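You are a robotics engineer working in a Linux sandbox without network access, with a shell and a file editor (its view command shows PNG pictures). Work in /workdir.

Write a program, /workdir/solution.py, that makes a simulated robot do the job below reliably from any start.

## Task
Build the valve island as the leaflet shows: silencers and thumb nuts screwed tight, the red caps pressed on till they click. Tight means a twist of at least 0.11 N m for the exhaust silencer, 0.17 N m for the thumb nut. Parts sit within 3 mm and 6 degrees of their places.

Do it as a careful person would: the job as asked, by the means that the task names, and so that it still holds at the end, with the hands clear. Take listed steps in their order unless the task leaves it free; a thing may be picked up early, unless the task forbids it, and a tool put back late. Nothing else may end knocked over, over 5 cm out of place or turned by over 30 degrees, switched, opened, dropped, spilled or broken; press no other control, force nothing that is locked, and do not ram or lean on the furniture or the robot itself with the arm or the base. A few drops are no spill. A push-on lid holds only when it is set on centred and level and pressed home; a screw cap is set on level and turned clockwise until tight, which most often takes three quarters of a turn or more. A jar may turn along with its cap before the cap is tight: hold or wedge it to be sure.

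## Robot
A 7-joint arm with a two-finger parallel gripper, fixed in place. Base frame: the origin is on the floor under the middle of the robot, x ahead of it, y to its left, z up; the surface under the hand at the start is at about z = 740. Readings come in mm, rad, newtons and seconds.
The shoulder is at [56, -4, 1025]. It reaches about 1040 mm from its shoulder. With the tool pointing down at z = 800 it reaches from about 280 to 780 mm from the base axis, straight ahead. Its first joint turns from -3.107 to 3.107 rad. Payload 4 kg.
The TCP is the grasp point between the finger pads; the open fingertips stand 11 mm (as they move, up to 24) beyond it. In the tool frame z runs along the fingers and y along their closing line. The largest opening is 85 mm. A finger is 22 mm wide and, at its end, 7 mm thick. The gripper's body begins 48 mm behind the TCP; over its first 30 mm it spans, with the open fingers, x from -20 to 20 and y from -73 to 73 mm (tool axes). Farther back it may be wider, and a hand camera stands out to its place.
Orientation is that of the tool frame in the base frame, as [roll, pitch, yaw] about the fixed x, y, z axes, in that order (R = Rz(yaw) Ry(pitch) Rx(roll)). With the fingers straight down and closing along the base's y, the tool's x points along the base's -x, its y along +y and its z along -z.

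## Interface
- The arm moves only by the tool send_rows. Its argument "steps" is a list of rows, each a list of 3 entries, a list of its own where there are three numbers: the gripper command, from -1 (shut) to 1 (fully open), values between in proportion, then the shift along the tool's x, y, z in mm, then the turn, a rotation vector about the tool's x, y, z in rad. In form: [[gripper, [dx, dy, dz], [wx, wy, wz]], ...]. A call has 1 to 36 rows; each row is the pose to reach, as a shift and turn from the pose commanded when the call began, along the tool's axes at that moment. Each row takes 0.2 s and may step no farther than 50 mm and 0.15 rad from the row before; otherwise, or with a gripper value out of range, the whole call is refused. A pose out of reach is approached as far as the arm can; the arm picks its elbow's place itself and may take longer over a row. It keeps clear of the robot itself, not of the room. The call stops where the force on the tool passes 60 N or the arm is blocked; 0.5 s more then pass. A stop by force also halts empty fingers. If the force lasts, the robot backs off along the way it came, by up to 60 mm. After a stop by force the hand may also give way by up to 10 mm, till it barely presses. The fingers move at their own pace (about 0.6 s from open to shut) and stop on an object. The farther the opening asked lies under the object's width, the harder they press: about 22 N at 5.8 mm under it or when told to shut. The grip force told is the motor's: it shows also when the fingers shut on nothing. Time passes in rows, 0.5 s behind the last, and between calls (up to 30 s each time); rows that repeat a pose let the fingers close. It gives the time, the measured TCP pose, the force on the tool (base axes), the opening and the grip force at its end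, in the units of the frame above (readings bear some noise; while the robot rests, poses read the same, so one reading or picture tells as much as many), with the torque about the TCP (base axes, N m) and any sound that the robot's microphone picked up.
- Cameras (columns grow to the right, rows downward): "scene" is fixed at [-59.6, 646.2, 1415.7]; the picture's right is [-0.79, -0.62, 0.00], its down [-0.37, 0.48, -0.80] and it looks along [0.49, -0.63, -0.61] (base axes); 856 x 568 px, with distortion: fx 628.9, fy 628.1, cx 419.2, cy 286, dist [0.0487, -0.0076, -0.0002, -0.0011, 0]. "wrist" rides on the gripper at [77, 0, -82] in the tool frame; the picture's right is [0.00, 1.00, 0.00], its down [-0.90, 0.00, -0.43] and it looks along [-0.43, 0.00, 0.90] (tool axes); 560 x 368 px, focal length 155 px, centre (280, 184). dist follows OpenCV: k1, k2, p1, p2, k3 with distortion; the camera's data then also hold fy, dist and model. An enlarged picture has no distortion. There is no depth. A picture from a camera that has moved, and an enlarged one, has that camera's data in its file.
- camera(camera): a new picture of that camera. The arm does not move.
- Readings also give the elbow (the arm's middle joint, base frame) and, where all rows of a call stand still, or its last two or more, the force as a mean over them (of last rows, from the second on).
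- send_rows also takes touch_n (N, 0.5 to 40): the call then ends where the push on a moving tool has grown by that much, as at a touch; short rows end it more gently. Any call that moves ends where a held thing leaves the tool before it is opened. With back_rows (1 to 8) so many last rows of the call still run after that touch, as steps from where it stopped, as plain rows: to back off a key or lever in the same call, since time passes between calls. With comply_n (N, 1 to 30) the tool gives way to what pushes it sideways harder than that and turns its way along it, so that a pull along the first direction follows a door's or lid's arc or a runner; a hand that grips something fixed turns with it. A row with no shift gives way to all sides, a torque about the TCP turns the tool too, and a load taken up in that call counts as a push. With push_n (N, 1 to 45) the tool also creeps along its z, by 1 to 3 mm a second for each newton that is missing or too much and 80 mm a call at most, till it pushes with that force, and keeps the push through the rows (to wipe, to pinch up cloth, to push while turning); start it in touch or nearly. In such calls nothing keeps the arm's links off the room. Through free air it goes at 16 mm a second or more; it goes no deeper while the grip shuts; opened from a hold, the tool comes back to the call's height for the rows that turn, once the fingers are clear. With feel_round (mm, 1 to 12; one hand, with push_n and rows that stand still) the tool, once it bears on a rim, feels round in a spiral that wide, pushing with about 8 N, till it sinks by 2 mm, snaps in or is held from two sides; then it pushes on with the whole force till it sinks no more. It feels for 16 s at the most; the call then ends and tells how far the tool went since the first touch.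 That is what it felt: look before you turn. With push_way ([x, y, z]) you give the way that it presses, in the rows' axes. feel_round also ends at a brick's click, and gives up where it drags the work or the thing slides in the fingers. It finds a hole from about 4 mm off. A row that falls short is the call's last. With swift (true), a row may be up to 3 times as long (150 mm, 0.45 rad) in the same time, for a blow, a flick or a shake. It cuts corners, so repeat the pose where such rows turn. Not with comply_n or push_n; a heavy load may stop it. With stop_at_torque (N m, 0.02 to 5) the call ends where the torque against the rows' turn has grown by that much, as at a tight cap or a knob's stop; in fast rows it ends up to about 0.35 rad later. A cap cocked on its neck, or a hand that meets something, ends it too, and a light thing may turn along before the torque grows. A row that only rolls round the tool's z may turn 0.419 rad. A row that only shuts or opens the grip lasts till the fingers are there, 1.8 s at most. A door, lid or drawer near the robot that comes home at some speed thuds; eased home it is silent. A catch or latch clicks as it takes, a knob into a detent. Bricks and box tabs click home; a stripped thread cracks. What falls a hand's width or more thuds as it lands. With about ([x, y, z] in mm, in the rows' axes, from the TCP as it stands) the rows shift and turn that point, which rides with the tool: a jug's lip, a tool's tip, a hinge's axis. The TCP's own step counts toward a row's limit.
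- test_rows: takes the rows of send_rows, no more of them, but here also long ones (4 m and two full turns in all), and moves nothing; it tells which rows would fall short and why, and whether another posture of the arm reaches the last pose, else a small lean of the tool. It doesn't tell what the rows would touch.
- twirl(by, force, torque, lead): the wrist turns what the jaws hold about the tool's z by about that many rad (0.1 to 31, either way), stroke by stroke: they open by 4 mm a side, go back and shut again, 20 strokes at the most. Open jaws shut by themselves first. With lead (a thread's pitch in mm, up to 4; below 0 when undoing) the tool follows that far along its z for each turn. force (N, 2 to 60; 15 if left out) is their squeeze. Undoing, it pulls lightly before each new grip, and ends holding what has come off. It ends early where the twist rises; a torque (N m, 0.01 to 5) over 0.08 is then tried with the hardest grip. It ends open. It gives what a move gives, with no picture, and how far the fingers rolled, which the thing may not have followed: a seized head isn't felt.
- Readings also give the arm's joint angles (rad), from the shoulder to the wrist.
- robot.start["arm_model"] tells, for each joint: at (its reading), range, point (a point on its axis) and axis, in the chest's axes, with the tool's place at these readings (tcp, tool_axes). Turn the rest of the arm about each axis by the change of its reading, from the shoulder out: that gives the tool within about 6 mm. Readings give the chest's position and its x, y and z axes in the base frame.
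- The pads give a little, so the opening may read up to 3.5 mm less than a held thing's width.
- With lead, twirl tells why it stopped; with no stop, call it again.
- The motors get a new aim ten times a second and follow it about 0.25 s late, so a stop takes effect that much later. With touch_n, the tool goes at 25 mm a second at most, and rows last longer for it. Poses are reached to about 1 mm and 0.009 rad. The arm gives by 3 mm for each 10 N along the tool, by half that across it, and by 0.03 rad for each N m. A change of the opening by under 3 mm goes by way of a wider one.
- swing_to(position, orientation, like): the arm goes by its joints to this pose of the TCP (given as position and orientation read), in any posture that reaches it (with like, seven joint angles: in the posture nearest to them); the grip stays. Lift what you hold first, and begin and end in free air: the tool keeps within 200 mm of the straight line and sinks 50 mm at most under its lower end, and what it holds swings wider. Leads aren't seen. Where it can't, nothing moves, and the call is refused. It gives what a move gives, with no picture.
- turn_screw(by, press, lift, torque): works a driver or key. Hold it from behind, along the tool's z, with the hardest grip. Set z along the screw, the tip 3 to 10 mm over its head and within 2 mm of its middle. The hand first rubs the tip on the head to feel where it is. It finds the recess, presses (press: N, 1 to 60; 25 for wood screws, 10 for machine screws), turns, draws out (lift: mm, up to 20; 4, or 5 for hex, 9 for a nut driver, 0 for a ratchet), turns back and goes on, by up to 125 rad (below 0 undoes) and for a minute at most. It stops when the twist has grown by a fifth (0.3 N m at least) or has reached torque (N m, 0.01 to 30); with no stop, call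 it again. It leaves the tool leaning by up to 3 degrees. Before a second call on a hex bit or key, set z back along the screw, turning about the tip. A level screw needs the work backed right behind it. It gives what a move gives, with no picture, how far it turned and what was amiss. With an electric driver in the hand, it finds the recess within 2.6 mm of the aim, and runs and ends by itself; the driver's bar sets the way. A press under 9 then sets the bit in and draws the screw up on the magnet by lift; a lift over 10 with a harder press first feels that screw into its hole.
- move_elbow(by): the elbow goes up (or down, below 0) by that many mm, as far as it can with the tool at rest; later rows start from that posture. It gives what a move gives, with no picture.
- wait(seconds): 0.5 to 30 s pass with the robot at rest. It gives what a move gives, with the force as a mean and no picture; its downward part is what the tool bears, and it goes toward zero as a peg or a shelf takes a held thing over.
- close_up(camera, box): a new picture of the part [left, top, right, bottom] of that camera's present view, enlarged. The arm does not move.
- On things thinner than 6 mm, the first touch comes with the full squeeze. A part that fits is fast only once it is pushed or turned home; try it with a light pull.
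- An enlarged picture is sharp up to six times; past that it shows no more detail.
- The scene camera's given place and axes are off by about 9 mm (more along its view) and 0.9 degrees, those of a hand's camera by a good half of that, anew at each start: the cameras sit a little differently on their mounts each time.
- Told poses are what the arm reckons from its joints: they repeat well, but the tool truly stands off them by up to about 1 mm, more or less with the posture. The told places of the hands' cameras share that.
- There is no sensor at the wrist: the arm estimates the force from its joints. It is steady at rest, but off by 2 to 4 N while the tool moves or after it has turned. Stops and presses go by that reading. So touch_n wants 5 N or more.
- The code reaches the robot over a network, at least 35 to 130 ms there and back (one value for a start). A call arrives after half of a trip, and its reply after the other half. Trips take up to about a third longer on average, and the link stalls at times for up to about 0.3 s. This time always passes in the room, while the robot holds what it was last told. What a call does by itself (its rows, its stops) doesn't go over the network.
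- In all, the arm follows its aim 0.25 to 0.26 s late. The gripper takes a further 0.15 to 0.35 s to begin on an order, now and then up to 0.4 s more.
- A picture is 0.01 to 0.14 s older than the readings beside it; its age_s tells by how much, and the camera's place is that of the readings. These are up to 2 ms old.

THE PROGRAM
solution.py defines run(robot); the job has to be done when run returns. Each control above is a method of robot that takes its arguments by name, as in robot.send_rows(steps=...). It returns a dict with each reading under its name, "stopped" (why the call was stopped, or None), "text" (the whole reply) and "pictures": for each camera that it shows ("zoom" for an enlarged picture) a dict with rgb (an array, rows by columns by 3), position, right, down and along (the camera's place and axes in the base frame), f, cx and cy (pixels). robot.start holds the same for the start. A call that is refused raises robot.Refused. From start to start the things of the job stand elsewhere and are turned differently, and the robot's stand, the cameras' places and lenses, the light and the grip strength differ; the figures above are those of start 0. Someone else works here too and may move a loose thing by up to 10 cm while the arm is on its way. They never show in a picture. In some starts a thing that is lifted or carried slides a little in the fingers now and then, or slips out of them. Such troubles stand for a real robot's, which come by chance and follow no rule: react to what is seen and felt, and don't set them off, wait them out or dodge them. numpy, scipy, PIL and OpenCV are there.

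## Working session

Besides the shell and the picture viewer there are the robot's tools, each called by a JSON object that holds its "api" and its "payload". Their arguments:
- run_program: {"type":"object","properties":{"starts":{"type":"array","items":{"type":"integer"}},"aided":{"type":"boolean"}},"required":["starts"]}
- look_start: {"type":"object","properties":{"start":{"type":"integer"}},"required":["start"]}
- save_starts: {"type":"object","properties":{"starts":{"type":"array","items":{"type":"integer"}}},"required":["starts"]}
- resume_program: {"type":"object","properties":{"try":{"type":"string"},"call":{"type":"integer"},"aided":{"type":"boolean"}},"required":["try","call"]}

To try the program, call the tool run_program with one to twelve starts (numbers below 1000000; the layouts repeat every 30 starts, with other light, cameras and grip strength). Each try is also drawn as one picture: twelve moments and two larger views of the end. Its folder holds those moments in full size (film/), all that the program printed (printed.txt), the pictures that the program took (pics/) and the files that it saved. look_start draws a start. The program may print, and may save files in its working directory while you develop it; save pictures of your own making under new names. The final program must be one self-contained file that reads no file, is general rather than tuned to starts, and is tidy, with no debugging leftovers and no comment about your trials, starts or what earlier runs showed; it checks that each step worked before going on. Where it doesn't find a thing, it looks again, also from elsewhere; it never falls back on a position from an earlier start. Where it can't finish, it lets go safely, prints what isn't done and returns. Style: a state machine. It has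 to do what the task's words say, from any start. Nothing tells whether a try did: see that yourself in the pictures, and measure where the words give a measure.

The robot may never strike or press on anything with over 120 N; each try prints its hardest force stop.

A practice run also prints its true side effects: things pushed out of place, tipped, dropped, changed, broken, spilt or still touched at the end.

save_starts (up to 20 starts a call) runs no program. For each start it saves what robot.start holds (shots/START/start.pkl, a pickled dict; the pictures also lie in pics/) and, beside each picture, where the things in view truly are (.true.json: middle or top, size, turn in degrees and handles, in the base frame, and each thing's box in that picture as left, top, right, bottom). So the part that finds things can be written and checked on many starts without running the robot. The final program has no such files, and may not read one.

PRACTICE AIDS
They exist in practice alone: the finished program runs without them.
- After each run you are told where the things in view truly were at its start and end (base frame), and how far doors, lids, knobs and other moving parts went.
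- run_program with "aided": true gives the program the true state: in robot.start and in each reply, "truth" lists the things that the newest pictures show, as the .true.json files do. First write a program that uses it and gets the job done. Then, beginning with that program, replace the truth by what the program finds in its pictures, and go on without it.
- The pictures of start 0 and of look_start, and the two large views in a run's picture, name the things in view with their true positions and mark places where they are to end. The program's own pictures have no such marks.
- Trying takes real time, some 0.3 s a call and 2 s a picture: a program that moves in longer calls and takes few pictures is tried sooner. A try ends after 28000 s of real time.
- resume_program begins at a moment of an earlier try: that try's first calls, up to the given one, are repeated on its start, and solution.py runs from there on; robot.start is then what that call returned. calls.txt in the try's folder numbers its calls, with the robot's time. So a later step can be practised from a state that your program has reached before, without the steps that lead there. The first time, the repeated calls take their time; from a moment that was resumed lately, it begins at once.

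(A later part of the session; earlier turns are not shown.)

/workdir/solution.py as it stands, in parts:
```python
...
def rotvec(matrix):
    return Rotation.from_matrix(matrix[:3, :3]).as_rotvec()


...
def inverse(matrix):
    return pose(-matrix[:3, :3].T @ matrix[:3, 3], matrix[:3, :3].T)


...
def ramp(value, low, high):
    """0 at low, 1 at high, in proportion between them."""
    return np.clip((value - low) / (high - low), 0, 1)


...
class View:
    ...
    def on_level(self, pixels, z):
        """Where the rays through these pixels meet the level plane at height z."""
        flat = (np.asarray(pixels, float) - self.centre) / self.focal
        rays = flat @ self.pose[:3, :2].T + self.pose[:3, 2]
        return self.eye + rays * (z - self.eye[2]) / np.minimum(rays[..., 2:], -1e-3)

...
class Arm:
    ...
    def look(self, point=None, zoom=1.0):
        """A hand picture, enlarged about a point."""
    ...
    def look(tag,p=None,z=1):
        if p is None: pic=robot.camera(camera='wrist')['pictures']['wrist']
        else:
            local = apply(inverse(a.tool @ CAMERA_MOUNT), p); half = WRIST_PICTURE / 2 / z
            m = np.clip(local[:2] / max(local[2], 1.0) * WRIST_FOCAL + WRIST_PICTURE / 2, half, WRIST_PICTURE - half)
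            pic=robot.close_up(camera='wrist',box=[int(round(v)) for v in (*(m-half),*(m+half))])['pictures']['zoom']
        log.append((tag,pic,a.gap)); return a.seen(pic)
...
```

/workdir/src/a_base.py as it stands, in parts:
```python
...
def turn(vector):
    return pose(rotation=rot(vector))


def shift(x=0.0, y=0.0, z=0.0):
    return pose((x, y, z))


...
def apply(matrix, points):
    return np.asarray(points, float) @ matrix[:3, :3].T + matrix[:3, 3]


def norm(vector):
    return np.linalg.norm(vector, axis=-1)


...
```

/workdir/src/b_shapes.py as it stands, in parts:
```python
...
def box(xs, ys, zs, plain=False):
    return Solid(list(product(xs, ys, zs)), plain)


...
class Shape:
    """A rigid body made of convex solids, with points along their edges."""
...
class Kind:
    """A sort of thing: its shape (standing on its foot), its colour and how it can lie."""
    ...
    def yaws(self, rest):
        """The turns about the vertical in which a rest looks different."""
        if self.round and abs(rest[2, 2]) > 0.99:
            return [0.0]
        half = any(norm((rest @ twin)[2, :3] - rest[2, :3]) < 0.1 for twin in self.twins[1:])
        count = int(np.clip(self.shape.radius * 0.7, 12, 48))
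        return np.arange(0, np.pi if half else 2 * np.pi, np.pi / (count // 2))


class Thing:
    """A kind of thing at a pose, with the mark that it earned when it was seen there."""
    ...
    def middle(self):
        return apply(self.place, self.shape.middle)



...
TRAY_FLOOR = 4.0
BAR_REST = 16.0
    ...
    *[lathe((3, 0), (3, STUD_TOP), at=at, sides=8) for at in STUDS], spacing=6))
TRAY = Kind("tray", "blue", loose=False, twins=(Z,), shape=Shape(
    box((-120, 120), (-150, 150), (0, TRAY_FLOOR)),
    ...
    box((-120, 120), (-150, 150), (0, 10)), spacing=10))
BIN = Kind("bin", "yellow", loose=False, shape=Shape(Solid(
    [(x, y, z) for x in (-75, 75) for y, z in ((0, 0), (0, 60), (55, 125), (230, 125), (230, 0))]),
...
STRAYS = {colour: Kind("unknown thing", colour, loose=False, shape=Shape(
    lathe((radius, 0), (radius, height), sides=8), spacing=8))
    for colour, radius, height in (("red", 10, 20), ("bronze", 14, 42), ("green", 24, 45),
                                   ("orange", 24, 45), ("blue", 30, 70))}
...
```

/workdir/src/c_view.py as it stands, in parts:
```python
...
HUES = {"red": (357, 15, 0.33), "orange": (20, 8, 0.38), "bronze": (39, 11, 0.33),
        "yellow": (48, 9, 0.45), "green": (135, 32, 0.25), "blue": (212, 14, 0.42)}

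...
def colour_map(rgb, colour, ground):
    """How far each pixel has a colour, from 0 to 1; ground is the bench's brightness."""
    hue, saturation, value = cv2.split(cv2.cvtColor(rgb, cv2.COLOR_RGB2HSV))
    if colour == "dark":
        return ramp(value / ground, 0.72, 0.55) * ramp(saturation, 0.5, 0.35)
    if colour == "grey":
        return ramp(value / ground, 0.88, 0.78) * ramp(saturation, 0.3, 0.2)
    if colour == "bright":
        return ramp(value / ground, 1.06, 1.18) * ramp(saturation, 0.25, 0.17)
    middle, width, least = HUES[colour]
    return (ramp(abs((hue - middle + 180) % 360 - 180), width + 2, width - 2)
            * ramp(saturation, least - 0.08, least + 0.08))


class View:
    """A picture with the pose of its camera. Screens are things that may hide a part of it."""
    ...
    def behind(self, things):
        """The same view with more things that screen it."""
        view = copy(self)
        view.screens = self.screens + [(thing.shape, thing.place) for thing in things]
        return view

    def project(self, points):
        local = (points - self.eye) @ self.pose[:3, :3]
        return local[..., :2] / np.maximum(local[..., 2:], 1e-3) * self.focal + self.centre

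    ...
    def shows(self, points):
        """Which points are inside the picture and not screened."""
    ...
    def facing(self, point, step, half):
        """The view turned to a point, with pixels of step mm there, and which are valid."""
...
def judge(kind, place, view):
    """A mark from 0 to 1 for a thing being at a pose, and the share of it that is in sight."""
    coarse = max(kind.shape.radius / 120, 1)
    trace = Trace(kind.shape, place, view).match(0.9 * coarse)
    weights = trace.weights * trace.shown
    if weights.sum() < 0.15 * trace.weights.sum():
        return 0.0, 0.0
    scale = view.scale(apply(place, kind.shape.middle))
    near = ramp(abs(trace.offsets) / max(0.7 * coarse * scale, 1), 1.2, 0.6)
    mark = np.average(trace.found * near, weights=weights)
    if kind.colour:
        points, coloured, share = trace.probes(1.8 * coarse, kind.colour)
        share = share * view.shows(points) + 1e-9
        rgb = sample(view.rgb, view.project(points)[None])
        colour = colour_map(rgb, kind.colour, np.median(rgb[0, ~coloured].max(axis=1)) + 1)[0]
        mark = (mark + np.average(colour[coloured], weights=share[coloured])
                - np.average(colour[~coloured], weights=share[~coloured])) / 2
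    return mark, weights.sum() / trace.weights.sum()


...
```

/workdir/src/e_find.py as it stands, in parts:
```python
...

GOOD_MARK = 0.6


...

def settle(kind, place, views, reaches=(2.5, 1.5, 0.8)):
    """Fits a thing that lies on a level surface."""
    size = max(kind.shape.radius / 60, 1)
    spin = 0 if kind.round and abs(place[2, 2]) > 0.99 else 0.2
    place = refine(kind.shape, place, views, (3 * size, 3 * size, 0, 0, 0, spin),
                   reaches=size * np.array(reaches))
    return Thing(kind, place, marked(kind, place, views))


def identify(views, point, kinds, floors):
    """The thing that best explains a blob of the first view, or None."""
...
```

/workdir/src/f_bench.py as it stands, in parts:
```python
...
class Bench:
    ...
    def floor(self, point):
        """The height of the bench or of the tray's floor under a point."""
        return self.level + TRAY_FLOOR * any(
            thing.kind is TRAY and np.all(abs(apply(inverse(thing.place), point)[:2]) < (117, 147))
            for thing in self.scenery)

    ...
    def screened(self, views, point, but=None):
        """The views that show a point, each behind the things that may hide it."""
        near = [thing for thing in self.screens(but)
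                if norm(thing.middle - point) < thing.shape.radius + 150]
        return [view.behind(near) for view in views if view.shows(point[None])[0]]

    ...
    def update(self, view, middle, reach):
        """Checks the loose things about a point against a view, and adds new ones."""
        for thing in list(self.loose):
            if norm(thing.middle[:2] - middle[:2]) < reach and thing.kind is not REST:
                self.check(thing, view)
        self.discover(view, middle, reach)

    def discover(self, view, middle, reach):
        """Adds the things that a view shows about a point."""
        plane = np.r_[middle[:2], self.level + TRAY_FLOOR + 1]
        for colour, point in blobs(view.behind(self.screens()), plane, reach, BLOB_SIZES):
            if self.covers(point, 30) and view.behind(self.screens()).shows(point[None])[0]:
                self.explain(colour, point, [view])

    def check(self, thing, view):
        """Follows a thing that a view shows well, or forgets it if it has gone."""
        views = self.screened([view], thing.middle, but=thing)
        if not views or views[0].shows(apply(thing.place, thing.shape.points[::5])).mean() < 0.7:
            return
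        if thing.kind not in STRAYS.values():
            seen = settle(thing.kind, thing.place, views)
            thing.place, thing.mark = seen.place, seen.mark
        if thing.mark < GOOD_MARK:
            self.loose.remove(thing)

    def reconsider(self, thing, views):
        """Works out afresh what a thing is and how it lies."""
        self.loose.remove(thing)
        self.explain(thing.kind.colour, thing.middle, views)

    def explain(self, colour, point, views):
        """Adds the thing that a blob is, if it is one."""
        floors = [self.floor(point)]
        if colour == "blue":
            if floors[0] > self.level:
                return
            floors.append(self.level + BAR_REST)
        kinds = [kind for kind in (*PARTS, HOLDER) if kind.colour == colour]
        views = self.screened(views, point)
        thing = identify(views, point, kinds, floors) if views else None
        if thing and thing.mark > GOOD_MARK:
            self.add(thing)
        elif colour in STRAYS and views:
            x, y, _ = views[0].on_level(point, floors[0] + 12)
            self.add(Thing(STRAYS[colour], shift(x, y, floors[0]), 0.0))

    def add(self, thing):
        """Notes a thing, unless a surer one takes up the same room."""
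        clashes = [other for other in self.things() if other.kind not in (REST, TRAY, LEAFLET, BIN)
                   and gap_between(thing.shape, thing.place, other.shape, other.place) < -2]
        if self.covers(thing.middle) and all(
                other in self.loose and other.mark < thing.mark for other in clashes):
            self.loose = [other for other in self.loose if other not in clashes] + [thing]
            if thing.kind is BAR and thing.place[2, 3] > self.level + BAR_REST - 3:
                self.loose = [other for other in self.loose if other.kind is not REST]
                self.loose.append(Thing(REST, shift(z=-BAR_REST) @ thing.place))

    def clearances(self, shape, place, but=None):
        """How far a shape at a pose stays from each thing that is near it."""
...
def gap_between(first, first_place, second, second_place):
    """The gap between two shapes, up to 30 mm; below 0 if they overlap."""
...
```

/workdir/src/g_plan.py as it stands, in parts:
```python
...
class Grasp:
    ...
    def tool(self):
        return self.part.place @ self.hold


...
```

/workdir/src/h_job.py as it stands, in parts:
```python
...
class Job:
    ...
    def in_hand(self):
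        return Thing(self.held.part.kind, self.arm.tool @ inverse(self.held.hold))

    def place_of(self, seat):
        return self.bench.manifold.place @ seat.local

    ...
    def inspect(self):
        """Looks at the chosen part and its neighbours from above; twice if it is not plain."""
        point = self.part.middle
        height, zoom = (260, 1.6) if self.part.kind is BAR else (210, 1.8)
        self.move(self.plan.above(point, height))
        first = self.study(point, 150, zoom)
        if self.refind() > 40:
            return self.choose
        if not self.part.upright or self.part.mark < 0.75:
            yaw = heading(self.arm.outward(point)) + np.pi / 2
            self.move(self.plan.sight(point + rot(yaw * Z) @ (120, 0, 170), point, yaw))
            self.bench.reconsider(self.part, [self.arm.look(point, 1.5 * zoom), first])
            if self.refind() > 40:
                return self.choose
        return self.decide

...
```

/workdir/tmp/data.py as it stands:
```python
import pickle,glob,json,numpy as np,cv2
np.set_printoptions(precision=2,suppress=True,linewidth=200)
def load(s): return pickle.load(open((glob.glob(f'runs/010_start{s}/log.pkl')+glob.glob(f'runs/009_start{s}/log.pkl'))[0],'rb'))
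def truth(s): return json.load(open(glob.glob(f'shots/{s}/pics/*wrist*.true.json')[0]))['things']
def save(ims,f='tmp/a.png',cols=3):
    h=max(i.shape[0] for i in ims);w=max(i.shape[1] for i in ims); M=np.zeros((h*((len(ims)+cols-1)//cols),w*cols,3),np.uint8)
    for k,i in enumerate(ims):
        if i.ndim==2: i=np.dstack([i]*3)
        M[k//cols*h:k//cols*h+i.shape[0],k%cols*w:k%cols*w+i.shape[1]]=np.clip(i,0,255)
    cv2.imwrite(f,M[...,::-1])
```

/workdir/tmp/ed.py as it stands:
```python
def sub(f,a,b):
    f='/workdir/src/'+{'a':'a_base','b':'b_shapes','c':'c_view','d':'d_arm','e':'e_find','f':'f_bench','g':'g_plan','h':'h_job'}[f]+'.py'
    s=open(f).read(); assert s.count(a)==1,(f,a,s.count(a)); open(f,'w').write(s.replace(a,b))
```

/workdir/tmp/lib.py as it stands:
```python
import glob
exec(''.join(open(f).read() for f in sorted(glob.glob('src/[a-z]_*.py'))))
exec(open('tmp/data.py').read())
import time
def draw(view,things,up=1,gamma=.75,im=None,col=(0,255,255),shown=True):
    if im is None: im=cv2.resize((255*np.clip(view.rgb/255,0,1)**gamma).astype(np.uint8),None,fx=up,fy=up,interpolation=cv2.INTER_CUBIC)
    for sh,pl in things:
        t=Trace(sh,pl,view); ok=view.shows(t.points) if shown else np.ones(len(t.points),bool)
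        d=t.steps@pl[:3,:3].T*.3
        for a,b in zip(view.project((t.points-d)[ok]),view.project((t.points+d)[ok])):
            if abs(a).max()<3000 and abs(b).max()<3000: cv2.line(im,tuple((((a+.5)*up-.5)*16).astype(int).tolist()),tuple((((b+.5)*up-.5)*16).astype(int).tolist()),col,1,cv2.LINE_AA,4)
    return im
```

View /workdir/tmp/a.png

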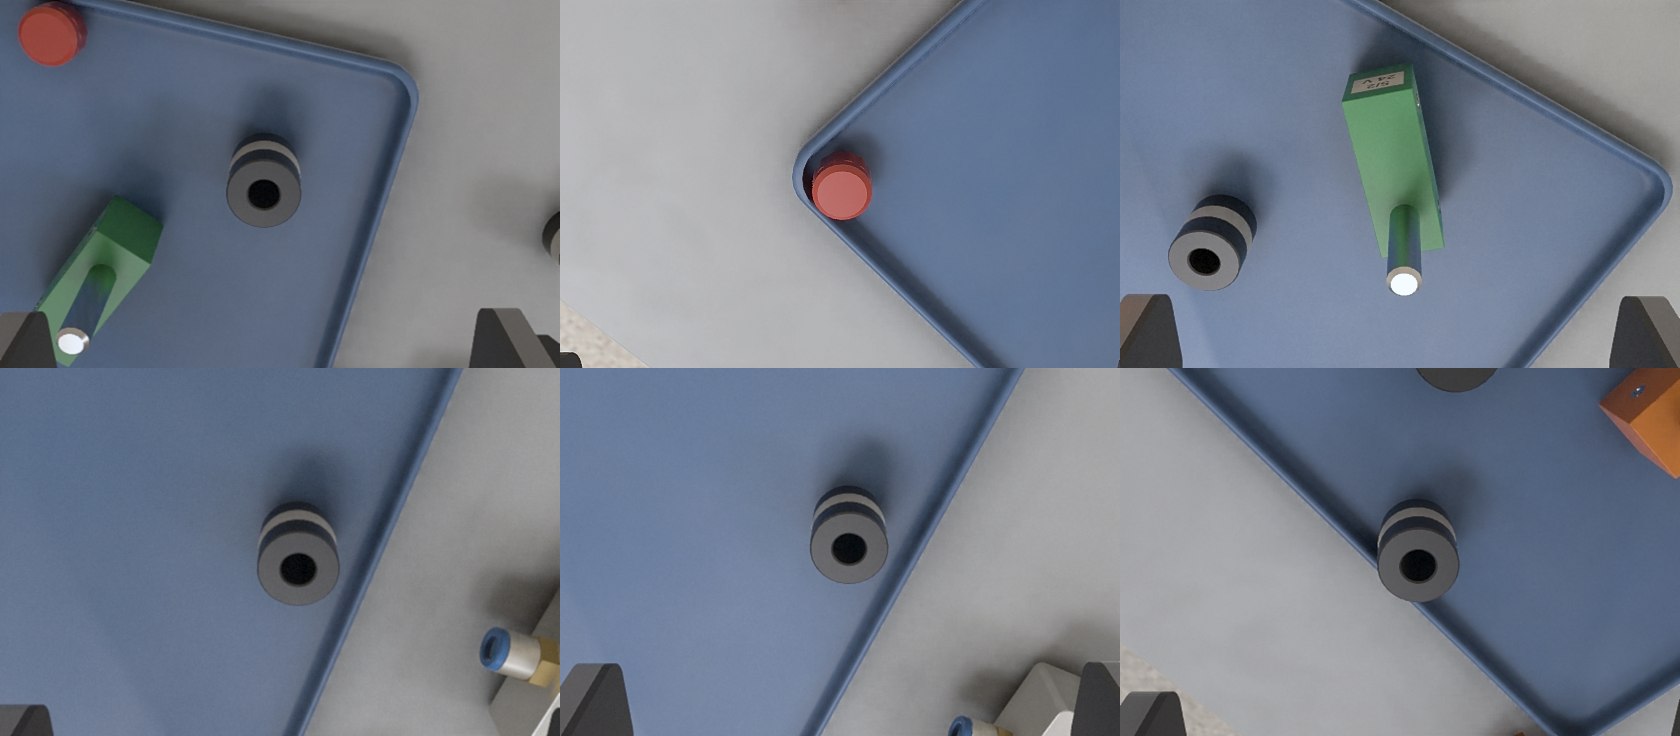

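```bash
cd /workdir; python3 - <<'EOF'
exec(open('tmp/ed.py').read())
s=open('src/b_shapes.py').read()
a=s.index('TRAY = Kind'); b=s.index('BIN = Kind')
s=s[:a]+'''TRAY = Kind("tray", "slate", loose=False, twins=(Z,), shape=Shape(
    box((-120, 120), (-145, 145), (0, TRAY_FLOOR)),
    *[box((115 * s, 120 * s), (-145, 145), (0, 10)) for s in (-1, 1)],
    *[box((-120, 120), (140 * s, 145 * s), (0, 10)) for s in (-1, 1)], spacing=10))
TRAY_OUTLINE = Kind("tray", "slate", loose=False, twins=(Z,), shape=Shape(
    box((-120, 120), (-145, 145), (0, 9)), spacing=10))
'''+s[b:]
open('src/b_shapes.py','w').write(s)
sub('c','"blue": (212, 14, 0.42)}','"blue": (212, 14, 0.5),\n        "slate": (218, 12, 0.24)}')
sub('f','(117, 147)','(117, 142)')
sub('f','''        if colour == "blue":
            if floors[0] > self.level:
                return
            floors.append(self.level + BAR_REST)
''','''        if colour == "blue":
            floors.append(self.level + BAR_REST)
''')
sub('f','''        elif colour in STRAYS and views:''','''        elif colour in STRAYS and views and (colour != "blue" or floors[0] == self.level):''')
EOF
(python3 tmp/t_surv.py 0 1 2 3 4 5 6 7 > tmp/o1 2>&1 &  python3 tmp/t_surv.py 8 9 10 11 12 13 14 15 > tmp/o2 2>&1; wait); cat tmp/o1 tmp/o2
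```

```text
start 0 [('tray', 0.84, [-319.0, 14.0], 1)] 3.0s
   coil 0.64, green 0.65, orang 0.66, red c 0.94, red c 0.87, red c 0.86 MISSING ['red cap', 'bar rest'] 28.2s
start 1 [('tray', 0.92, [-339.0, 5.0], 0)] 3.0s
   clamp 0.61, coil 0.71, green 0.84L MISSING [] 24.3s
start 2 [('tray', 0.85, [-339.0, 7.0], 0)] 2.6s
   blank 0.64, coil 0.72, green 0.69, orang 0.84L, thumb 0.68, thumb 0.64?[91.0, -130.0] MISSING [] 26.9s
start 3 [('tray', 0.86, [-339.0, 5.0], 0)] 2.5s
   holde 0.72?[190.0, -94.0], silen 0.71L?[91.0, -66.0], thumb 0.69 MISSING [] 20.9s
start 4 [('tray', 0.8, [-359.0, 17.0], -2)] 2.5s
   clamp 0.64?[263.0, 109.0], coil 0.70, holde 0.73?[267.0, -80.0], holde 0.67?[268.0, -78.0], thumb 0.83?[284.0, 0.0], unkno 0.00?[-420.0, 241.0], unkno 0.00?[-533.0, 240.0], unkno 0.00?[-468.0, 239.0] MISSING ['thumb nut', 'bar rest'] 28.7s
start 5 [('tray', 0.82, [-338.0, 5.0], 0)] 2.7s
   blank 0.77, blank 0.61L?[-116.0, -199.0], coil 0.72, coil 0.64, orang 0.70, silen 0.80L, thumb 0.79, thumb 0.66L?[240.0, 111.0], thumb 0.72L?[266.0, 116.0], thumb 0.77?[440.0, -23.0] MISSING [] 35.1s
start 6 [('tray', 0.83, [-321.0, -35.0], 3)] 2.4s
   clamp 0.65?[280.0, 93.0], coil 0.88, coil 0.68, coil 0.84, green 0.87L, green 0.69L, holde 0.70?[267.0, -79.0] MISSING ['coil', 'bar rest'] 30.6s
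start 7 [('tray', 0.88, [-339.0, 5.0], 0)] 2.0s
   coil 0.65, coil 0.69, holde 0.71?[268.0, -81.0], thumb 0.97, thumb 0.65L?[283.0, 75.0], thumb 0.95?[173.0, 159.0], unkno 0.00?[-418.0, 252.0], unkno 0.00?[-560.0, 257.0], unkno 0.00?[-503.0, 239.0] MISSING [] 13.6s
start 8 [('tray', 0.85, [-340.0, 6.0], 0)] 2.3s
   coil 0.68, coil 0.64, green 0.70, green 0.64 MISSING [] 19.7s
start 9 [('tray', 0.89, [-339.0, 5.0], 0)] 2.3s
   green 0.78L?[-56.0, 109.0], unkno 0.00?[202.0, 196.0], unkno 0.00?[341.0, 185.0], unkno 0.00?[276.0, 189.0] MISSING ['clamp bar', 'bar rest'] 20.4s
start 10 [('tray', 0.9, [-339.0, 5.0], 0)] 2.0s
   clamp 0.69, coil 0.94, coil 0.78, coil 0.65, holde 0.66?[269.0, -81.0], thumb 0.67?[-296.0, -32.0], thumb 0.96, thumb 0.60L?[326.0, 86.0], thumb 0.94?[291.0, 259.0], thumb 0.63L?[244.0, 127.0], thumb 0.63L?[309.0, 95.0], unkno 0.00?[-419.0, 245.0], unkno 0.00?[-533.0, 239.0], unkno 0.00?[-483.0, 239.0] MISSING ['coil', 'bar rest'] 25.7s
start 11 [('tray', 0.87, [-339.0, 6.0], 0)] 1.6s
   blank 0.62?[-86.0, -218.0], blank 0.64?[61.0, -218.0], blank 0.66, coil 0.72, coil 0.66, holde 0.65?[269.0, -80.0], orang 0.65, unkno 0.00?[385.0, 194.0], unkno 0.00?[264.0, 220.0] MISSING ['clamp bar', 'bar rest'] 22.7s
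start 12 [('tray', 0.91, [-339.0, 5.0], 0)] 3.0s
   coil 0.89, coil 0.93, coil 0.84, holde 0.69?[268.0, -80.0], orang 0.61, thumb 0.75?[-267.0, -5.0], thumb 0.85?[167.0, -97.0], thumb 0.71 MISSING ['coil', 'bar rest'] 28.3s
start 13 [('tray', 0.9, [-339.0, 5.0], 0)] 2.8s
   green 0.91, holde 0.72?[269.0, -81.0] MISSING ['green valve', 'bar rest'] 23.3s
start 14 [('tray', 0.91, [-339.0, 5.0], 0)] 3.4s
   clamp 0.65, coil 0.67, coil 0.72, orang 0.96L, unkno 0.00?[-418.0, 244.0], unkno 0.00?[-537.0, 242.0], unkno 0.00?[-467.0, 240.0], unkno 0.00?[-497.0, 240.0] MISSING [] 29.0s
start 15 [('tray', 0.84, [-312.0, 24.0], 1)] 2.3s
   coil 0.71, green 0.67, thumb 0.62?[-329.0, -53.0] MISSING [] 27.7s
```

```bash
cd /workdir; cat > tmp/t2.py <<'EOF'
exec(open('tmp/lib.py').read())
import sys
cal=pickle.load(open('tmp/cal.pkl','rb')); ims=[]
NM={GREEN:'green air valve',ORANGE:'orange air valve',SILENCER:'exhaust silencer',COIL:'solenoid coil',CAP:'coil cap',NUT:'thumb nut',BAR:'clamp bar',BLOCK:'blanking block'}
n=0;bad=0;marks={}
for s in map(int,sys.argv[2:]):
    C,M,tint=cal[s]; L=load(s); TR=truth(s); zb=M[2,3]-31
    V=[View(p,C,tint,g) for t,p,g in L if t=='tile']
    for kind,nm in NM.items():
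      for t in TR:
        if t['name']!=nm or t['tilt']: continue
        fl=zb+t['foot_top_z'][0]-740; P=shift(*t['centre'][:2],fl)@turn(np.radians(t['yaw'])*Z); mid=apply(P,kind.shape.middle)
        v=min((v for v in V if v.shows(mid[None])[0]),key=lambda v:norm(v.eye-mid)+.5*norm(v.project(mid)-(280,184)),default=None)
        if v is None or v.shows(apply(P,kind.shape.points)).mean()<.95: continue
        v=v.behind([Thing(MANIFOLD,M)])
        ref=max((settle(kind,shift(dx,dy)@P,[v],(4,2.5,1.5,.8)) for dx,dy in((0,0),(2,0),(-2,0),(0,2),(0,-2))),key=lambda t:t.mark)
        th=identify([v],mid+(3,-3,0),[k for k in PARTS if k.colour==kind.colour],[fl] if kind is not BAR else [zb,zb+16]); n+=1
        marks.setdefault(kind.name,[]).append(ref.mark)
        if th is None or th.kind is not kind or not th.upright or norm(th.middle-ref.middle)>3 or th.mark<.62:
            bad+=1; print(s,nm,'ref %.2f'%ref.mark,th and '%s %.2f %s %.1f'%(th.kind.name,th.mark,th.upright,norm(th.middle-ref.middle)))
            w,_=v.facing(ref.middle,kind.shape.radius/75,100); w.screens=[]
            ims+=[draw(w,[(ref.shape,ref.place)]),draw(w,[(th.shape,th.place)] if th else [],col=(255,255,0))]
print(n,bad,{k:np.percentile(m,[0,20,50]).round(2).tolist() for k,m in marks.items()})
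if ims: save(ims[:32],sys.argv[1],cols=8)
EOF
(python3 tmp/t2.py tmp/a.png 0 1 2 3 4 5 6 7 > tmp/o1 2>&1 &  python3 tmp/t2.py tmp/b.png 8 9 10 11 12 13 14 15 > tmp/o2 2>&1; wait); cat tmp/o1 tmp/o2
```

```text
2 green air valve ref 0.61 green valve 0.61 True 0.0
4 clamp bar ref 0.92 clamp bar 0.59 True 1.5
5 solenoid coil ref 0.73 thumb nut 0.73 True 3.7
5 thumb nut ref 0.61 thumb nut 0.60 True 0.1
5 clamp bar ref 0.84 clamp bar 0.67 True 17.4
7 clamp bar ref 0.97 clamp bar 0.77 True 17.0
120 6 {'green valve': [0.61, 0.76, 0.78], 'orange valve': [0.66, 0.77, 0.85], 'silencer': [0.7, 0.79, 0.83], 'coil': [0.65, 0.72, 0.82], 'red cap': [0.83, 0.88, 0.92], 'thumb nut': [0.61, 0.69, 0.91], 'clamp bar': [0.81, 0.86, 0.92], 'blanking block': [0.74, 0.78, 0.88]}
9 clamp bar ref 0.82 clamp bar 0.40 True 0.3
10 solenoid coil ref 0.64 thumb nut 0.67 True 3.6
10 clamp bar ref 0.89 clamp bar 0.40 True 0.3
11 clamp bar ref 0.80 clamp bar 0.37 True 17.9
12 solenoid coil ref 0.70 thumb nut 0.75 True 3.6
14 solenoid coil ref 0.71 thumb nut 0.72 True 3.7
14 clamp bar ref 0.94 clamp bar 0.59 True 16.2
15 solenoid coil ref 0.73 thumb nut 0.72 True 3.5
15 solenoid coil ref 0.62 thumb nut 0.64 True 3.4
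125 9 {'green valve': [0.64, 0.74, 0.81], 'orange valve': [0.65, 0.8, 0.86], 'silencer': [0.73, 0.81, 0.84], 'coil': [0.62, 0.68, 0.75], 'red cap': [0.82, 0.91, 0.94], 'thumb nut': [0.71, 0.77, 0.9], 'clamp bar': [0.8, 0.83, 0.88], 'blanking block': [0.79, 0.81, 0.87]}
```

View /workdir/tmp/b.png

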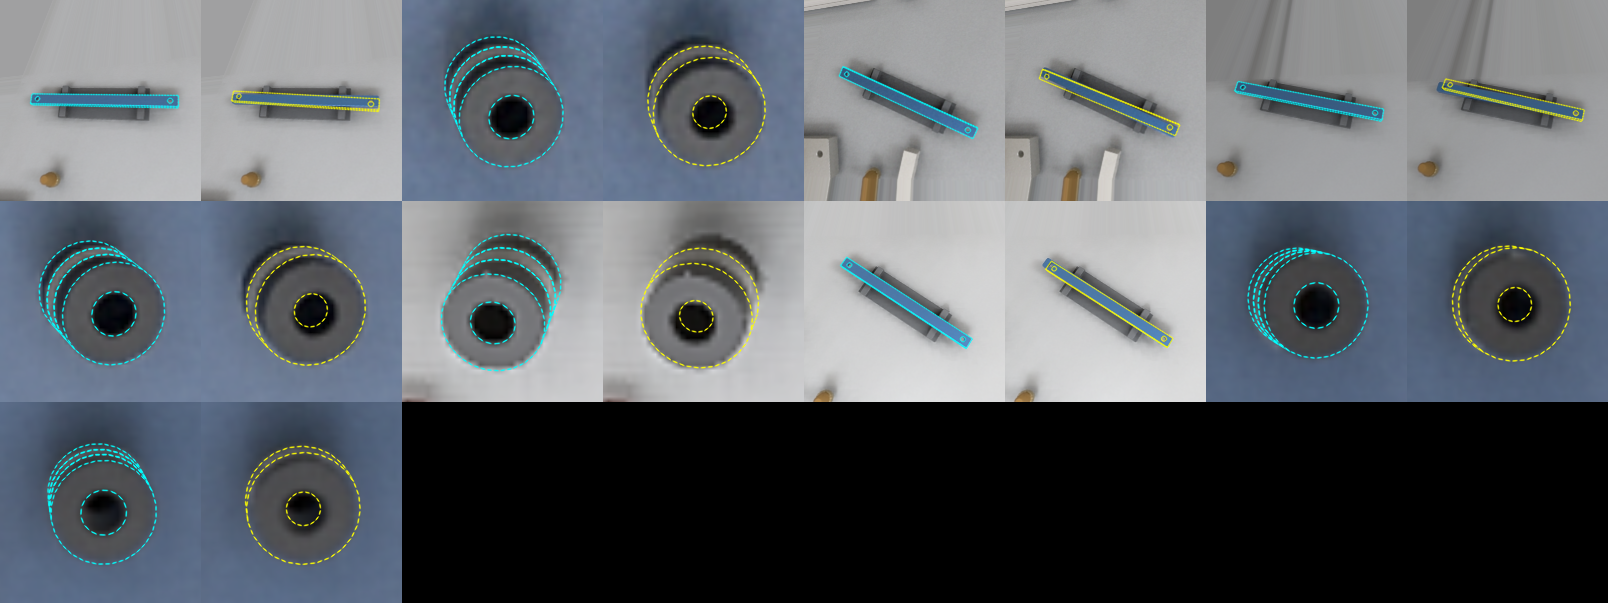

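```bash
cd /workdir; python3 - <<'EOF'
exec(open('tmp/ed.py').read())
sub('b','count = int(np.clip(self.shape.radius * 0.7, 12, 48))','count = int(max(self.shape.radius * 1.1, 16))')
sub('c','''        mark = (mark + np.average(colour[coloured], weights=share[coloured])
                - np.average(colour[~coloured], weights=share[~coloured])) / 2
''','''        mark = 0.6 * mark + 0.4 * (np.average(colour[coloured], weights=share[coloured])
                                   - np.average(colour[~coloured], weights=share[~coloured]))
''')
sub('c','return ramp(value / ground, 0.72, 0.55) * ramp(saturation, 0.5, 0.35)','return ramp(value / ground, 0.8, 0.6) * ramp(saturation, 0.45, 0.3)')
sub('e','def settle(kind, place, views, reaches=(2.5, 1.5, 0.8)):','def settle(kind, place, views, reaches=(3, 2, 1.3, 0.8)):')
sub('e','GOOD_MARK = 0.6\n','GOOD_MARK, SURE_MARK = 0.62, 0.82\n')
s=open('src/f_bench.py').read()
a=s.index('    def check(self'); b=s.index('    def add(self')
s=s[:a]+'''    def check(self, thing, views, afresh=False):
        """Follows a thing that a view shows well; asks again what it is, if that is in doubt."""
        views = self.screened(views, thing.middle, but=thing)
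        if not views or views[0].shows(apply(thing.place, thing.shape.points[::5])).mean() < 0.7:
            return
        seen = thing if thing.kind in STRAYS.values() else settle(thing.kind, thing.place, views)
        if afresh or seen.mark < SURE_MARK:
            other = self.identify(thing.kind.colour, thing.middle, views)
            seen = other if other and other.mark > seen.mark + 0.03 else seen
        self.loose.remove(thing)
        if seen.mark > GOOD_MARK and seen.kind is thing.kind:
            thing.place, thing.mark = seen.place, seen.mark
            self.add(thing)
        elif seen.mark > GOOD_MARK:
            self.add(seen)

    def identify(self, colour, point, views):
        floors = [self.floor(point)] + [self.level + BAR_REST] * (colour == BAR.colour)
        return identify(views, point, [kind for kind in (*PARTS, HOLDER) if kind.colour == colour],
                        floors)

    def explain(self, colour, point, view):
        """Adds the thing that a blob is, if it is one."""
        views, floor = self.screened([view], point), self.floor(point)
        thing = self.identify(colour, point, views) if views else None
        if thing and thing.mark > GOOD_MARK:
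            self.add(thing)
        elif colour in STRAYS and (colour != BAR.colour or floor == self.level):
            x, y, _ = view.on_level(point, floor + 12)
            self.add(Thing(STRAYS[colour], shift(x, y, floor), 0.0))

'''+s[b:]
open('src/f_bench.py','w').write(s)
sub('f','''            if norm(thing.middle[:2] - middle[:2]) < reach and thing.kind is not REST:
                self.check(thing, view)''','''            if (norm(thing.middle[:2] - middle[:2]) < reach and thing.kind is not REST
                    and thing in self.loose):
                self.check(thing, [view])''')
sub('f','self.explain(colour, point, [view])','self.explain(colour, point, view)')
sub('f','''            if thing.kind is BAR and thing.place[2, 3] > self.level + BAR_REST - 3:
                self.loose = [other for other in self.loose if other.kind is not REST]
''','''            if thing.kind is BAR and thing.place[2, 3] > self.level + BAR_REST - 3:
                self.loose = [other for other in self.loose if other.kind is not REST and (
                    other is thing or gap_between(REST.shape, shift(z=-BAR_REST) @ thing.place,
                                                  other.shape, other.place) > -3)]
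''')
sub('h','self.bench.reconsider(self.part, [self.arm.look(point, 1.5 * zoom), first])','self.bench.check(self.part, [self.arm.look(point, 1.5 * zoom), first], afresh=True)')
EOF
cat > tmp/dev.py <<'EOF'


# ---- dev wrapper
import pickle as _pk, time as _time, traceback as _tb, builtins as _bi
_LOG=[]; _T=open('trace.txt','w',buffering=1); _N=[0]; _J=[None]
def _w(*a): _bi.print(*a,file=_T)
def print(*a):
    _w('PRINT',*a)
    if not str(a[0]).startswith('Done'): _bi.print(_N[0],*a)
def _r(v,n=1): return np.round(np.asarray(v,float),n).tolist()
class _Robot:
    def __init__(s,r): s.r=r; s.start=r.start; s.Refused=r.Refused; _LOG.append(('start',{},s.strip(r.start)))
    def strip(s,rep):
        rep=dict(rep); rep['pictures']={k:{a:b for a,b in p.items() if a!='rgb'} for k,p in (rep.get('pictures') or {}).items()}; return rep
    def __getattr__(s,name):
        def call(**k):
            try: rep=getattr(s.r,name)(**k)
            except s.Refused as e:
                _LOG.append((name,k,str(e))); _w('   REFUSED',name,e); raise
            _N[0]+=1; _LOG.append((name,k,s.strip(rep)))
            o={a:(round(b,2) if isinstance(b,float) else b) for a,b in k.items() if a not in('steps','camera')}
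            if name in('camera','close_up'): _w('   #%d'%_N[0],name,k.get('box','')); return rep
            J=_J[0]; p=np.array(rep['position'])
            if J and J.bench: p=apply(inverse(J.bench.frame),p+J.arm.bias)
            _w('   #%d t%.0f'%(_N[0],rep['clock']),name[:5],len(k.get('steps',[])),o or '',_r(p),'gap',rep['finger_gap'],'F',_r(rep.get('mean force') or rep['contact_force']),'j3 %.2f j7 %.2f'%(rep['joint angles'][2],rep['joint angles'][6]),
               *['%s: %s'%(a,str(rep[a])[:70]) for a in('stopped','heard','fingers rolled','the tool went since the first touch') if rep.get(a)])
            return rep
        return call
def _loc(P): return inverse(_J[0].bench.frame)@P
def _th(t): return '%s%s %.2f %s'%(t.kind.name,'' if t.upright else '(L)',t.mark,_r(_loc(t.place)[:3,3],0))
def _wrap(obj,name,before=None,after=None):
    f=getattr(obj,name) if obj else globals()[name]
    def g(*a,**k):
        if before: before(*a,**k)
        out=f(*a,**k)
        if after: after(out,*a,**k)
        return out
    g.__name__=name
    setattr(obj,name,g) if obj else globals().__setitem__(name,g)
def _state(n):
    def b(J): _w('%s [%s] cpu %.0f'%(n,J.seat.name if J.seat else '',_time.process_time()), _th(J.part) if J.part and n in('inspect','decide','pick') else '')
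    return b
for _n in 'locate calibrate survey search inspect decide pick set_down unload carry insert screw_on snap_on leave run_down tighten press audit recover finish'.split():
    if hasattr(Job,_n): _wrap(Job,_n,_state(_n))
_wrap(Job,'survey',after=lambda o,J:_w('  BENCH',_r(J.bench.frame[:3,3]),'; '.join(_th(t) for t in J.bench.scenery+sorted(J.bench.loose,key=lambda t:t.kind.name))))
_wrap(None,'calibrate',after=lambda o,tr:_w('  CAL',len(tr),_r(o[0][:3,3]),_r(rotvec(o[0]),3),'misfit %.2f'%o[2]))
_wrap(Job,'decide',after=lambda o,J:_w('  GRASP final',J.grasp.final,'open %.0f'%J.grasp.opening,'tilt %.0f'%np.degrees(np.arccos(min(1,-J.grasp.tool[2,2]))),'goal',_r(_loc(J.grasp.goal)[:3,3],0),'up %.1f'%J.grasp.goal[2,2]))
_wrap(Job,'gauge',after=lambda o,J,v:_w('  GAUGE',J.held.part.kind.name,_r(o[0],2),'%.3f'%o[1],'mark %.2f'%judge(J.held.part.kind,v.tool@inverse(J.held.hold),v)[0]))
_wrap(Job,'sight_seat',after=lambda o,J,v,g:_w('  SEAT',J.seat.kind.name,_r((inverse(J.place_of(J.seat))@o)[:2,3],2)))
_wrap(Job,'height',after=lambda o,J:_w('  HEIGHT',J.seat.kind.name,'%.1f'%o,'off',_r((_loc(J.in_hand().place)-_loc(J.held.goal))[:2,3],2)))
_wrap(None,'find_seated',after=lambda o,t,v:_w('  SEATED',t.kind.name,len(v),'%.2f'%o.mark,_r((inverse(_J[0].place_of(_J[0].seat))@o.place)[:3,3],2),'tilt %.1f'%np.degrees(np.arccos(min(1,o.place[2,2])))))
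def run(robot):
    try:
        _J[0]=Job(_Robot(robot)); _J[0].run()
    except Exception:
        _w(_tb.format_exc()); _bi.print(_tb.format_exc()[-500:])
    finally:
        _pk.dump(_LOG,open('log.pkl','wb')); _bi.print('calls',_N[0],'clock',_LOG[-1][2]['clock'] if isinstance(_LOG[-1][2],dict) else '')
EOF
cat > build.sh <<'EOF'
#!/bin/bash
cd /workdir; cat src/[a-z]_*.py > solution.py
[ "$1" = dev ] && cat tmp/dev.py >> solution.py
python3 -m py_compile solution.py && wc -l solution.py
EOF
chmod +x build.sh; ./build.sh dev
(python3 tmp/t2.py tmp/a.png 0 1 2 3 4 5 6 7 > tmp/o1 2>&1 &  python3 tmp/t2.py tmp/b.png 8 9 10 11 12 13 14 15 > tmp/o2 2>&1; wait); cat tmp/o1 tmp/o2; python3 -m pyflakes solution.py 2>&1 | head
```

```text
1939 solution.py
5 solenoid coil ref 0.70 thumb nut 0.72 True 3.8
120 1 {'green valve': [0.67, 0.78, 0.81], 'orange valve': [0.7, 0.79, 0.87], 'silencer': [0.69, 0.78, 0.83], 'coil': [0.68, 0.79, 0.84], 'red cap': [0.79, 0.86, 0.9], 'thumb nut': [0.74, 0.8, 0.87], 'clamp bar': [0.8, 0.86, 0.92], 'blanking block': [0.77, 0.8, 0.87]}
10 solenoid coil ref 0.69 thumb nut 0.71 True 3.6
10 solenoid coil ref 0.71 thumb nut 0.80 True 3.6
12 solenoid coil ref 0.78 thumb nut 0.79 True 3.6
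15 solenoid coil ref 0.76 thumb nut 0.78 True 3.4
125 4 {'green valve': [0.69, 0.78, 0.84], 'orange valve': [0.7, 0.83, 0.87], 'silencer': [0.72, 0.81, 0.84], 'coil': [0.69, 0.73, 0.82], 'red cap': [0.78, 0.9, 0.93], 'thumb nut': [0.83, 0.85, 0.88], 'clamp bar': [0.8, 0.83, 0.88], 'blanking block': [0.8, 0.83, 0.87]}
python3.13: No module named pyflakes
```

{"api": "run_program", "payload": {"starts": [0,2]}}

```text
start 0: the program ran to its end; ended at 1044 s after 620 calls; force stops 0; side effects: none; picture: runs/011_start0/film.png
truly, at the start (base frame, mm): green air valve middle [286.0, 63.0, 771.0], turned 58.0 degrees; solenoid coil middle [583.0, 130.0, 756.0], turned 28.0 degrees; green air valve middle [533.0, 179.0, 775.0], turned -114.0 degrees; solenoid coil middle [552.0, 409.0, 752.0], turned -54.0 degrees; orange air valve middle [412.0, 207.0, 775.0], turned 79.0 degrees; solenoid coil middle [582.0, 14.0, 752.0], turned 86.0 degrees; orange air valve middle [355.0, -7.0, 771.0], turned -43.0 degrees; solenoid coil middle [326.0, 382.0, 752.0], turned -115.0 degrees; blanking block middle [392.0, -499.0, 754.0], turned 6.0 degrees; clamp bar middle [508.0, -410.0, 760.0], turned -59.0 degrees; coil cap middle [611.0, 202.0, 750.0], turned -82.0 degrees; coil cap middle [610.0, 249.0, 750.0], turned 105.0 degrees; coil cap middle [759.0, 137.0, 746.0], turned 176.0 degrees; coil cap middle [627.0, 383.0, 746.0], turned -83.0 degrees; exhaust silencer middle [618.0, -243.0, 761.0], turned -159.0 degrees; thumb nut middle [482.0, -617.0, 749.0], turned -120.0 degrees
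truly, at the end (base frame, mm): green air valve middle [465.0, -43.0, 802.0], turned -90.0 degrees; solenoid coil middle [583.0, 130.0, 756.0], turned 28.0 degrees; green air valve middle [465.0, -148.0, 802.0], turned -90.0 degrees; solenoid coil middle [552.0, 409.0, 752.0], turned -54.0 degrees; orange air valve middle [465.0, -183.0, 802.0], turned -90.0 degrees; solenoid coil middle [582.0, 14.0, 752.0], turned 86.0 degrees; orange air valve middle [465.0, -78.0, 802.0], turned -90.0 degrees; solenoid coil middle [326.0, 382.0, 752.0], turned -115.0 degrees; blanking block middle [465.0, -113.0, 785.0], turned -90.0 degrees; clamp bar middle [341.0, -123.0, 744.0], turned -67.0 degrees; coil cap middle [611.0, 202.0, 750.0], turned -82.0 degrees; coil cap middle [610.0, 249.0, 750.0], turned 105.0 degrees; coil cap middle [759.0, 137.0, 746.0], turned 176.0 degrees; coil cap middle [627.0, 383.0, 746.0], turned -83.0 degrees; exhaust silencer middle [473.0, -253.0, 784.0], turned -159.0 degrees; thumb nut middle [482.0, -617.0, 749.0], turned -120.0 degrees
195 carry: the seat of the clamp bar on the studs does not show
209 pick: the fingers shut to 0.0 mm, not on the clamp bar
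222 carry: the seat of the clamp bar on the studs does not show
238 carry: the seat of the clamp bar on the studs does not show
554 carry: the seat of the clamp bar on the studs does not show
571 carry: the seat of the clamp bar on the studs does not show
620 Not done: fetch the clamp bar on the studs
620 Not done: fetch the thumb nut on stud 1
620 Not done: run down the thumb nut on stud 1
620 Not done: fetch the thumb nut on stud 2
620 Not done: run down the thumb nut on stud 2
620 Not done: tighten the thumb nut on stud 1
620 Not done: tighten the thumb nut on stud 2
620 Not done: tighten the thumb nut on stud 1
620 Not done: fetch the coil on valve 1
620 Not done: fetch the coil on valve 2
620 Not done: fetch the coil on valve 4
620 Not done: fetch the coil on valve 5
620 Not done: fetch the red cap on valve 1
620 Not done: fetch the red cap on valve 2
620 Not done: fetch the red cap on valve 4
620 Not done: fetch the red cap on valve 5
calls 620 clock 1043.7

start 2: the program ran to its end; ended at 178 s after 105 calls; force stops 0; side effects: none; picture: runs/011_start2/film.png
truly, at the start (base frame, mm): green air valve middle [236.0, 248.0, 771.0], turned -90.0 degrees; solenoid coil middle [456.0, 511.0, 752.0], turned 72.0 degrees; green air valve middle [235.0, 386.0, 771.0], turned 21.0 degrees; solenoid coil middle [105.0, 375.0, 752.0], turned 158.0 degrees; orange air valve middle [122.0, 563.0, 775.0], turned 137.0 degrees; solenoid coil middle [543.0, 405.0, 752.0], turned -27.0 degrees; orange air valve middle [-30.0, 604.0, 750.0], turned -24.0 degrees; solenoid coil middle [161.0, 650.0, 756.0], turned 47.0 degrees; blanking block middle [524.0, -50.0, 754.0], turned -92.0 degrees; clamp bar middle [633.0, 84.0, 760.0], turned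 -39.0 degrees; coil cap middle [188.0, 810.0, 746.0], turned -173.0 degrees; coil cap middle [136.0, 617.0, 750.0], turned 130.0 degrees; coil cap middle [160.0, 701.0, 750.0], turned -144.0 degrees; coil cap middle [384.0, 471.0, 746.0], turned 28.0 degrees; exhaust silencer middle [450.0, 156.0, 761.0], turned -31.0 degrees; thumb nut middle [360.0, 234.0, 749.0], turned -141.0 degrees
truly, at the end (base frame, mm): green air valve middle [236.0, 248.0, 771.0], turned -90.0 degrees; solenoid coil middle [456.0, 511.0, 752.0], turned 72.0 degrees; green air valve middle [235.0, 386.0, 771.0], turned 21.0 degrees; solenoid coil middle [105.0, 375.0, 752.0], turned 158.0 degrees; orange air valve middle [122.0, 563.0, 775.0], turned 137.0 degrees; solenoid coil middle [543.0, 405.0, 752.0], turned -27.0 degrees; orange air valve middle [-30.0, 604.0, 750.0], turned -24.0 degrees; solenoid coil middle [161.0, 650.0, 756.0], turned 47.0 degrees; blanking block middle [524.0, -50.0, 754.0], turned -92.0 degrees; clamp bar middle [633.0, 84.0, 760.0], turned -39.0 degrees; coil cap middle [188.0, 810.0, 746.0], turned -173.0 degrees; coil cap middle [136.0, 617.0, 750.0], turned 130.0 degrees; coil cap middle [160.0, 701.0, 750.0], turned -144.0 degrees; coil cap middle [384.0, 471.0, 746.0], turned 28.0 degrees; exhaust silencer middle [450.0, 156.0, 761.0], turned -31.0 degrees; thumb nut middle [360.0, 234.0, 749.0], turned -141.0 degrees
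15 calibrate: the manifold's pockets do not show
29 calibrate: the manifold's pockets do not show
43 calibrate: the manifold's pockets do not show
56 calibrate: the manifold's pockets do not show
70 calibrate: the manifold's pockets do not show
73 locate: the manifold is not in sight
87 calibrate: the manifold's pockets do not show
90 locate: the manifold is not in sight
104 calibrate: the manifold's pockets do not show
105 Not done: fetch the silencer in port 1
105 Not done: tighten the silencer in port 1
105 Not done: fetch the silencer in port 2
105 Not done: tighten the silencer in port 2
105 Not done: fetch the green valve in pocket 1
105 Not done: fetch the green valve in pocket 4
105 Not done: fetch the orange valve in pocket 2
105 Not done: fetch the orange valve in pocket 5
105 Not done: fetch the blanking block in pocket 3
105 Not done: fetch the clamp bar on the studs
105 Not done: fetch the thumb nut on stud 1
105 Not done: run down the thumb nut on stud 1
105 Not done: fetch the thumb nut on stud 2
105 Not done: run down the thumb nut on stud 2
105 Not done: tighten the thumb nut on stud 1
105 Not done: tighten the thumb nut on stud 2
105 Not done: tighten the thumb nut on stud 1
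105 Not done: fetch the coil on valve 1
105 Not done: fetch the coil on valve 2
105 Not done: fetch the coil on valve 4
105 Not done: fetch the coil on valve 5
105 Not done: fetch the red cap on valve 1
105 Not done: fetch the red cap on valve 2
105 Not done: fetch the red cap on valve 4
105 Not done: fetch the red cap on valve 5
calls 105 clock 178.0
```

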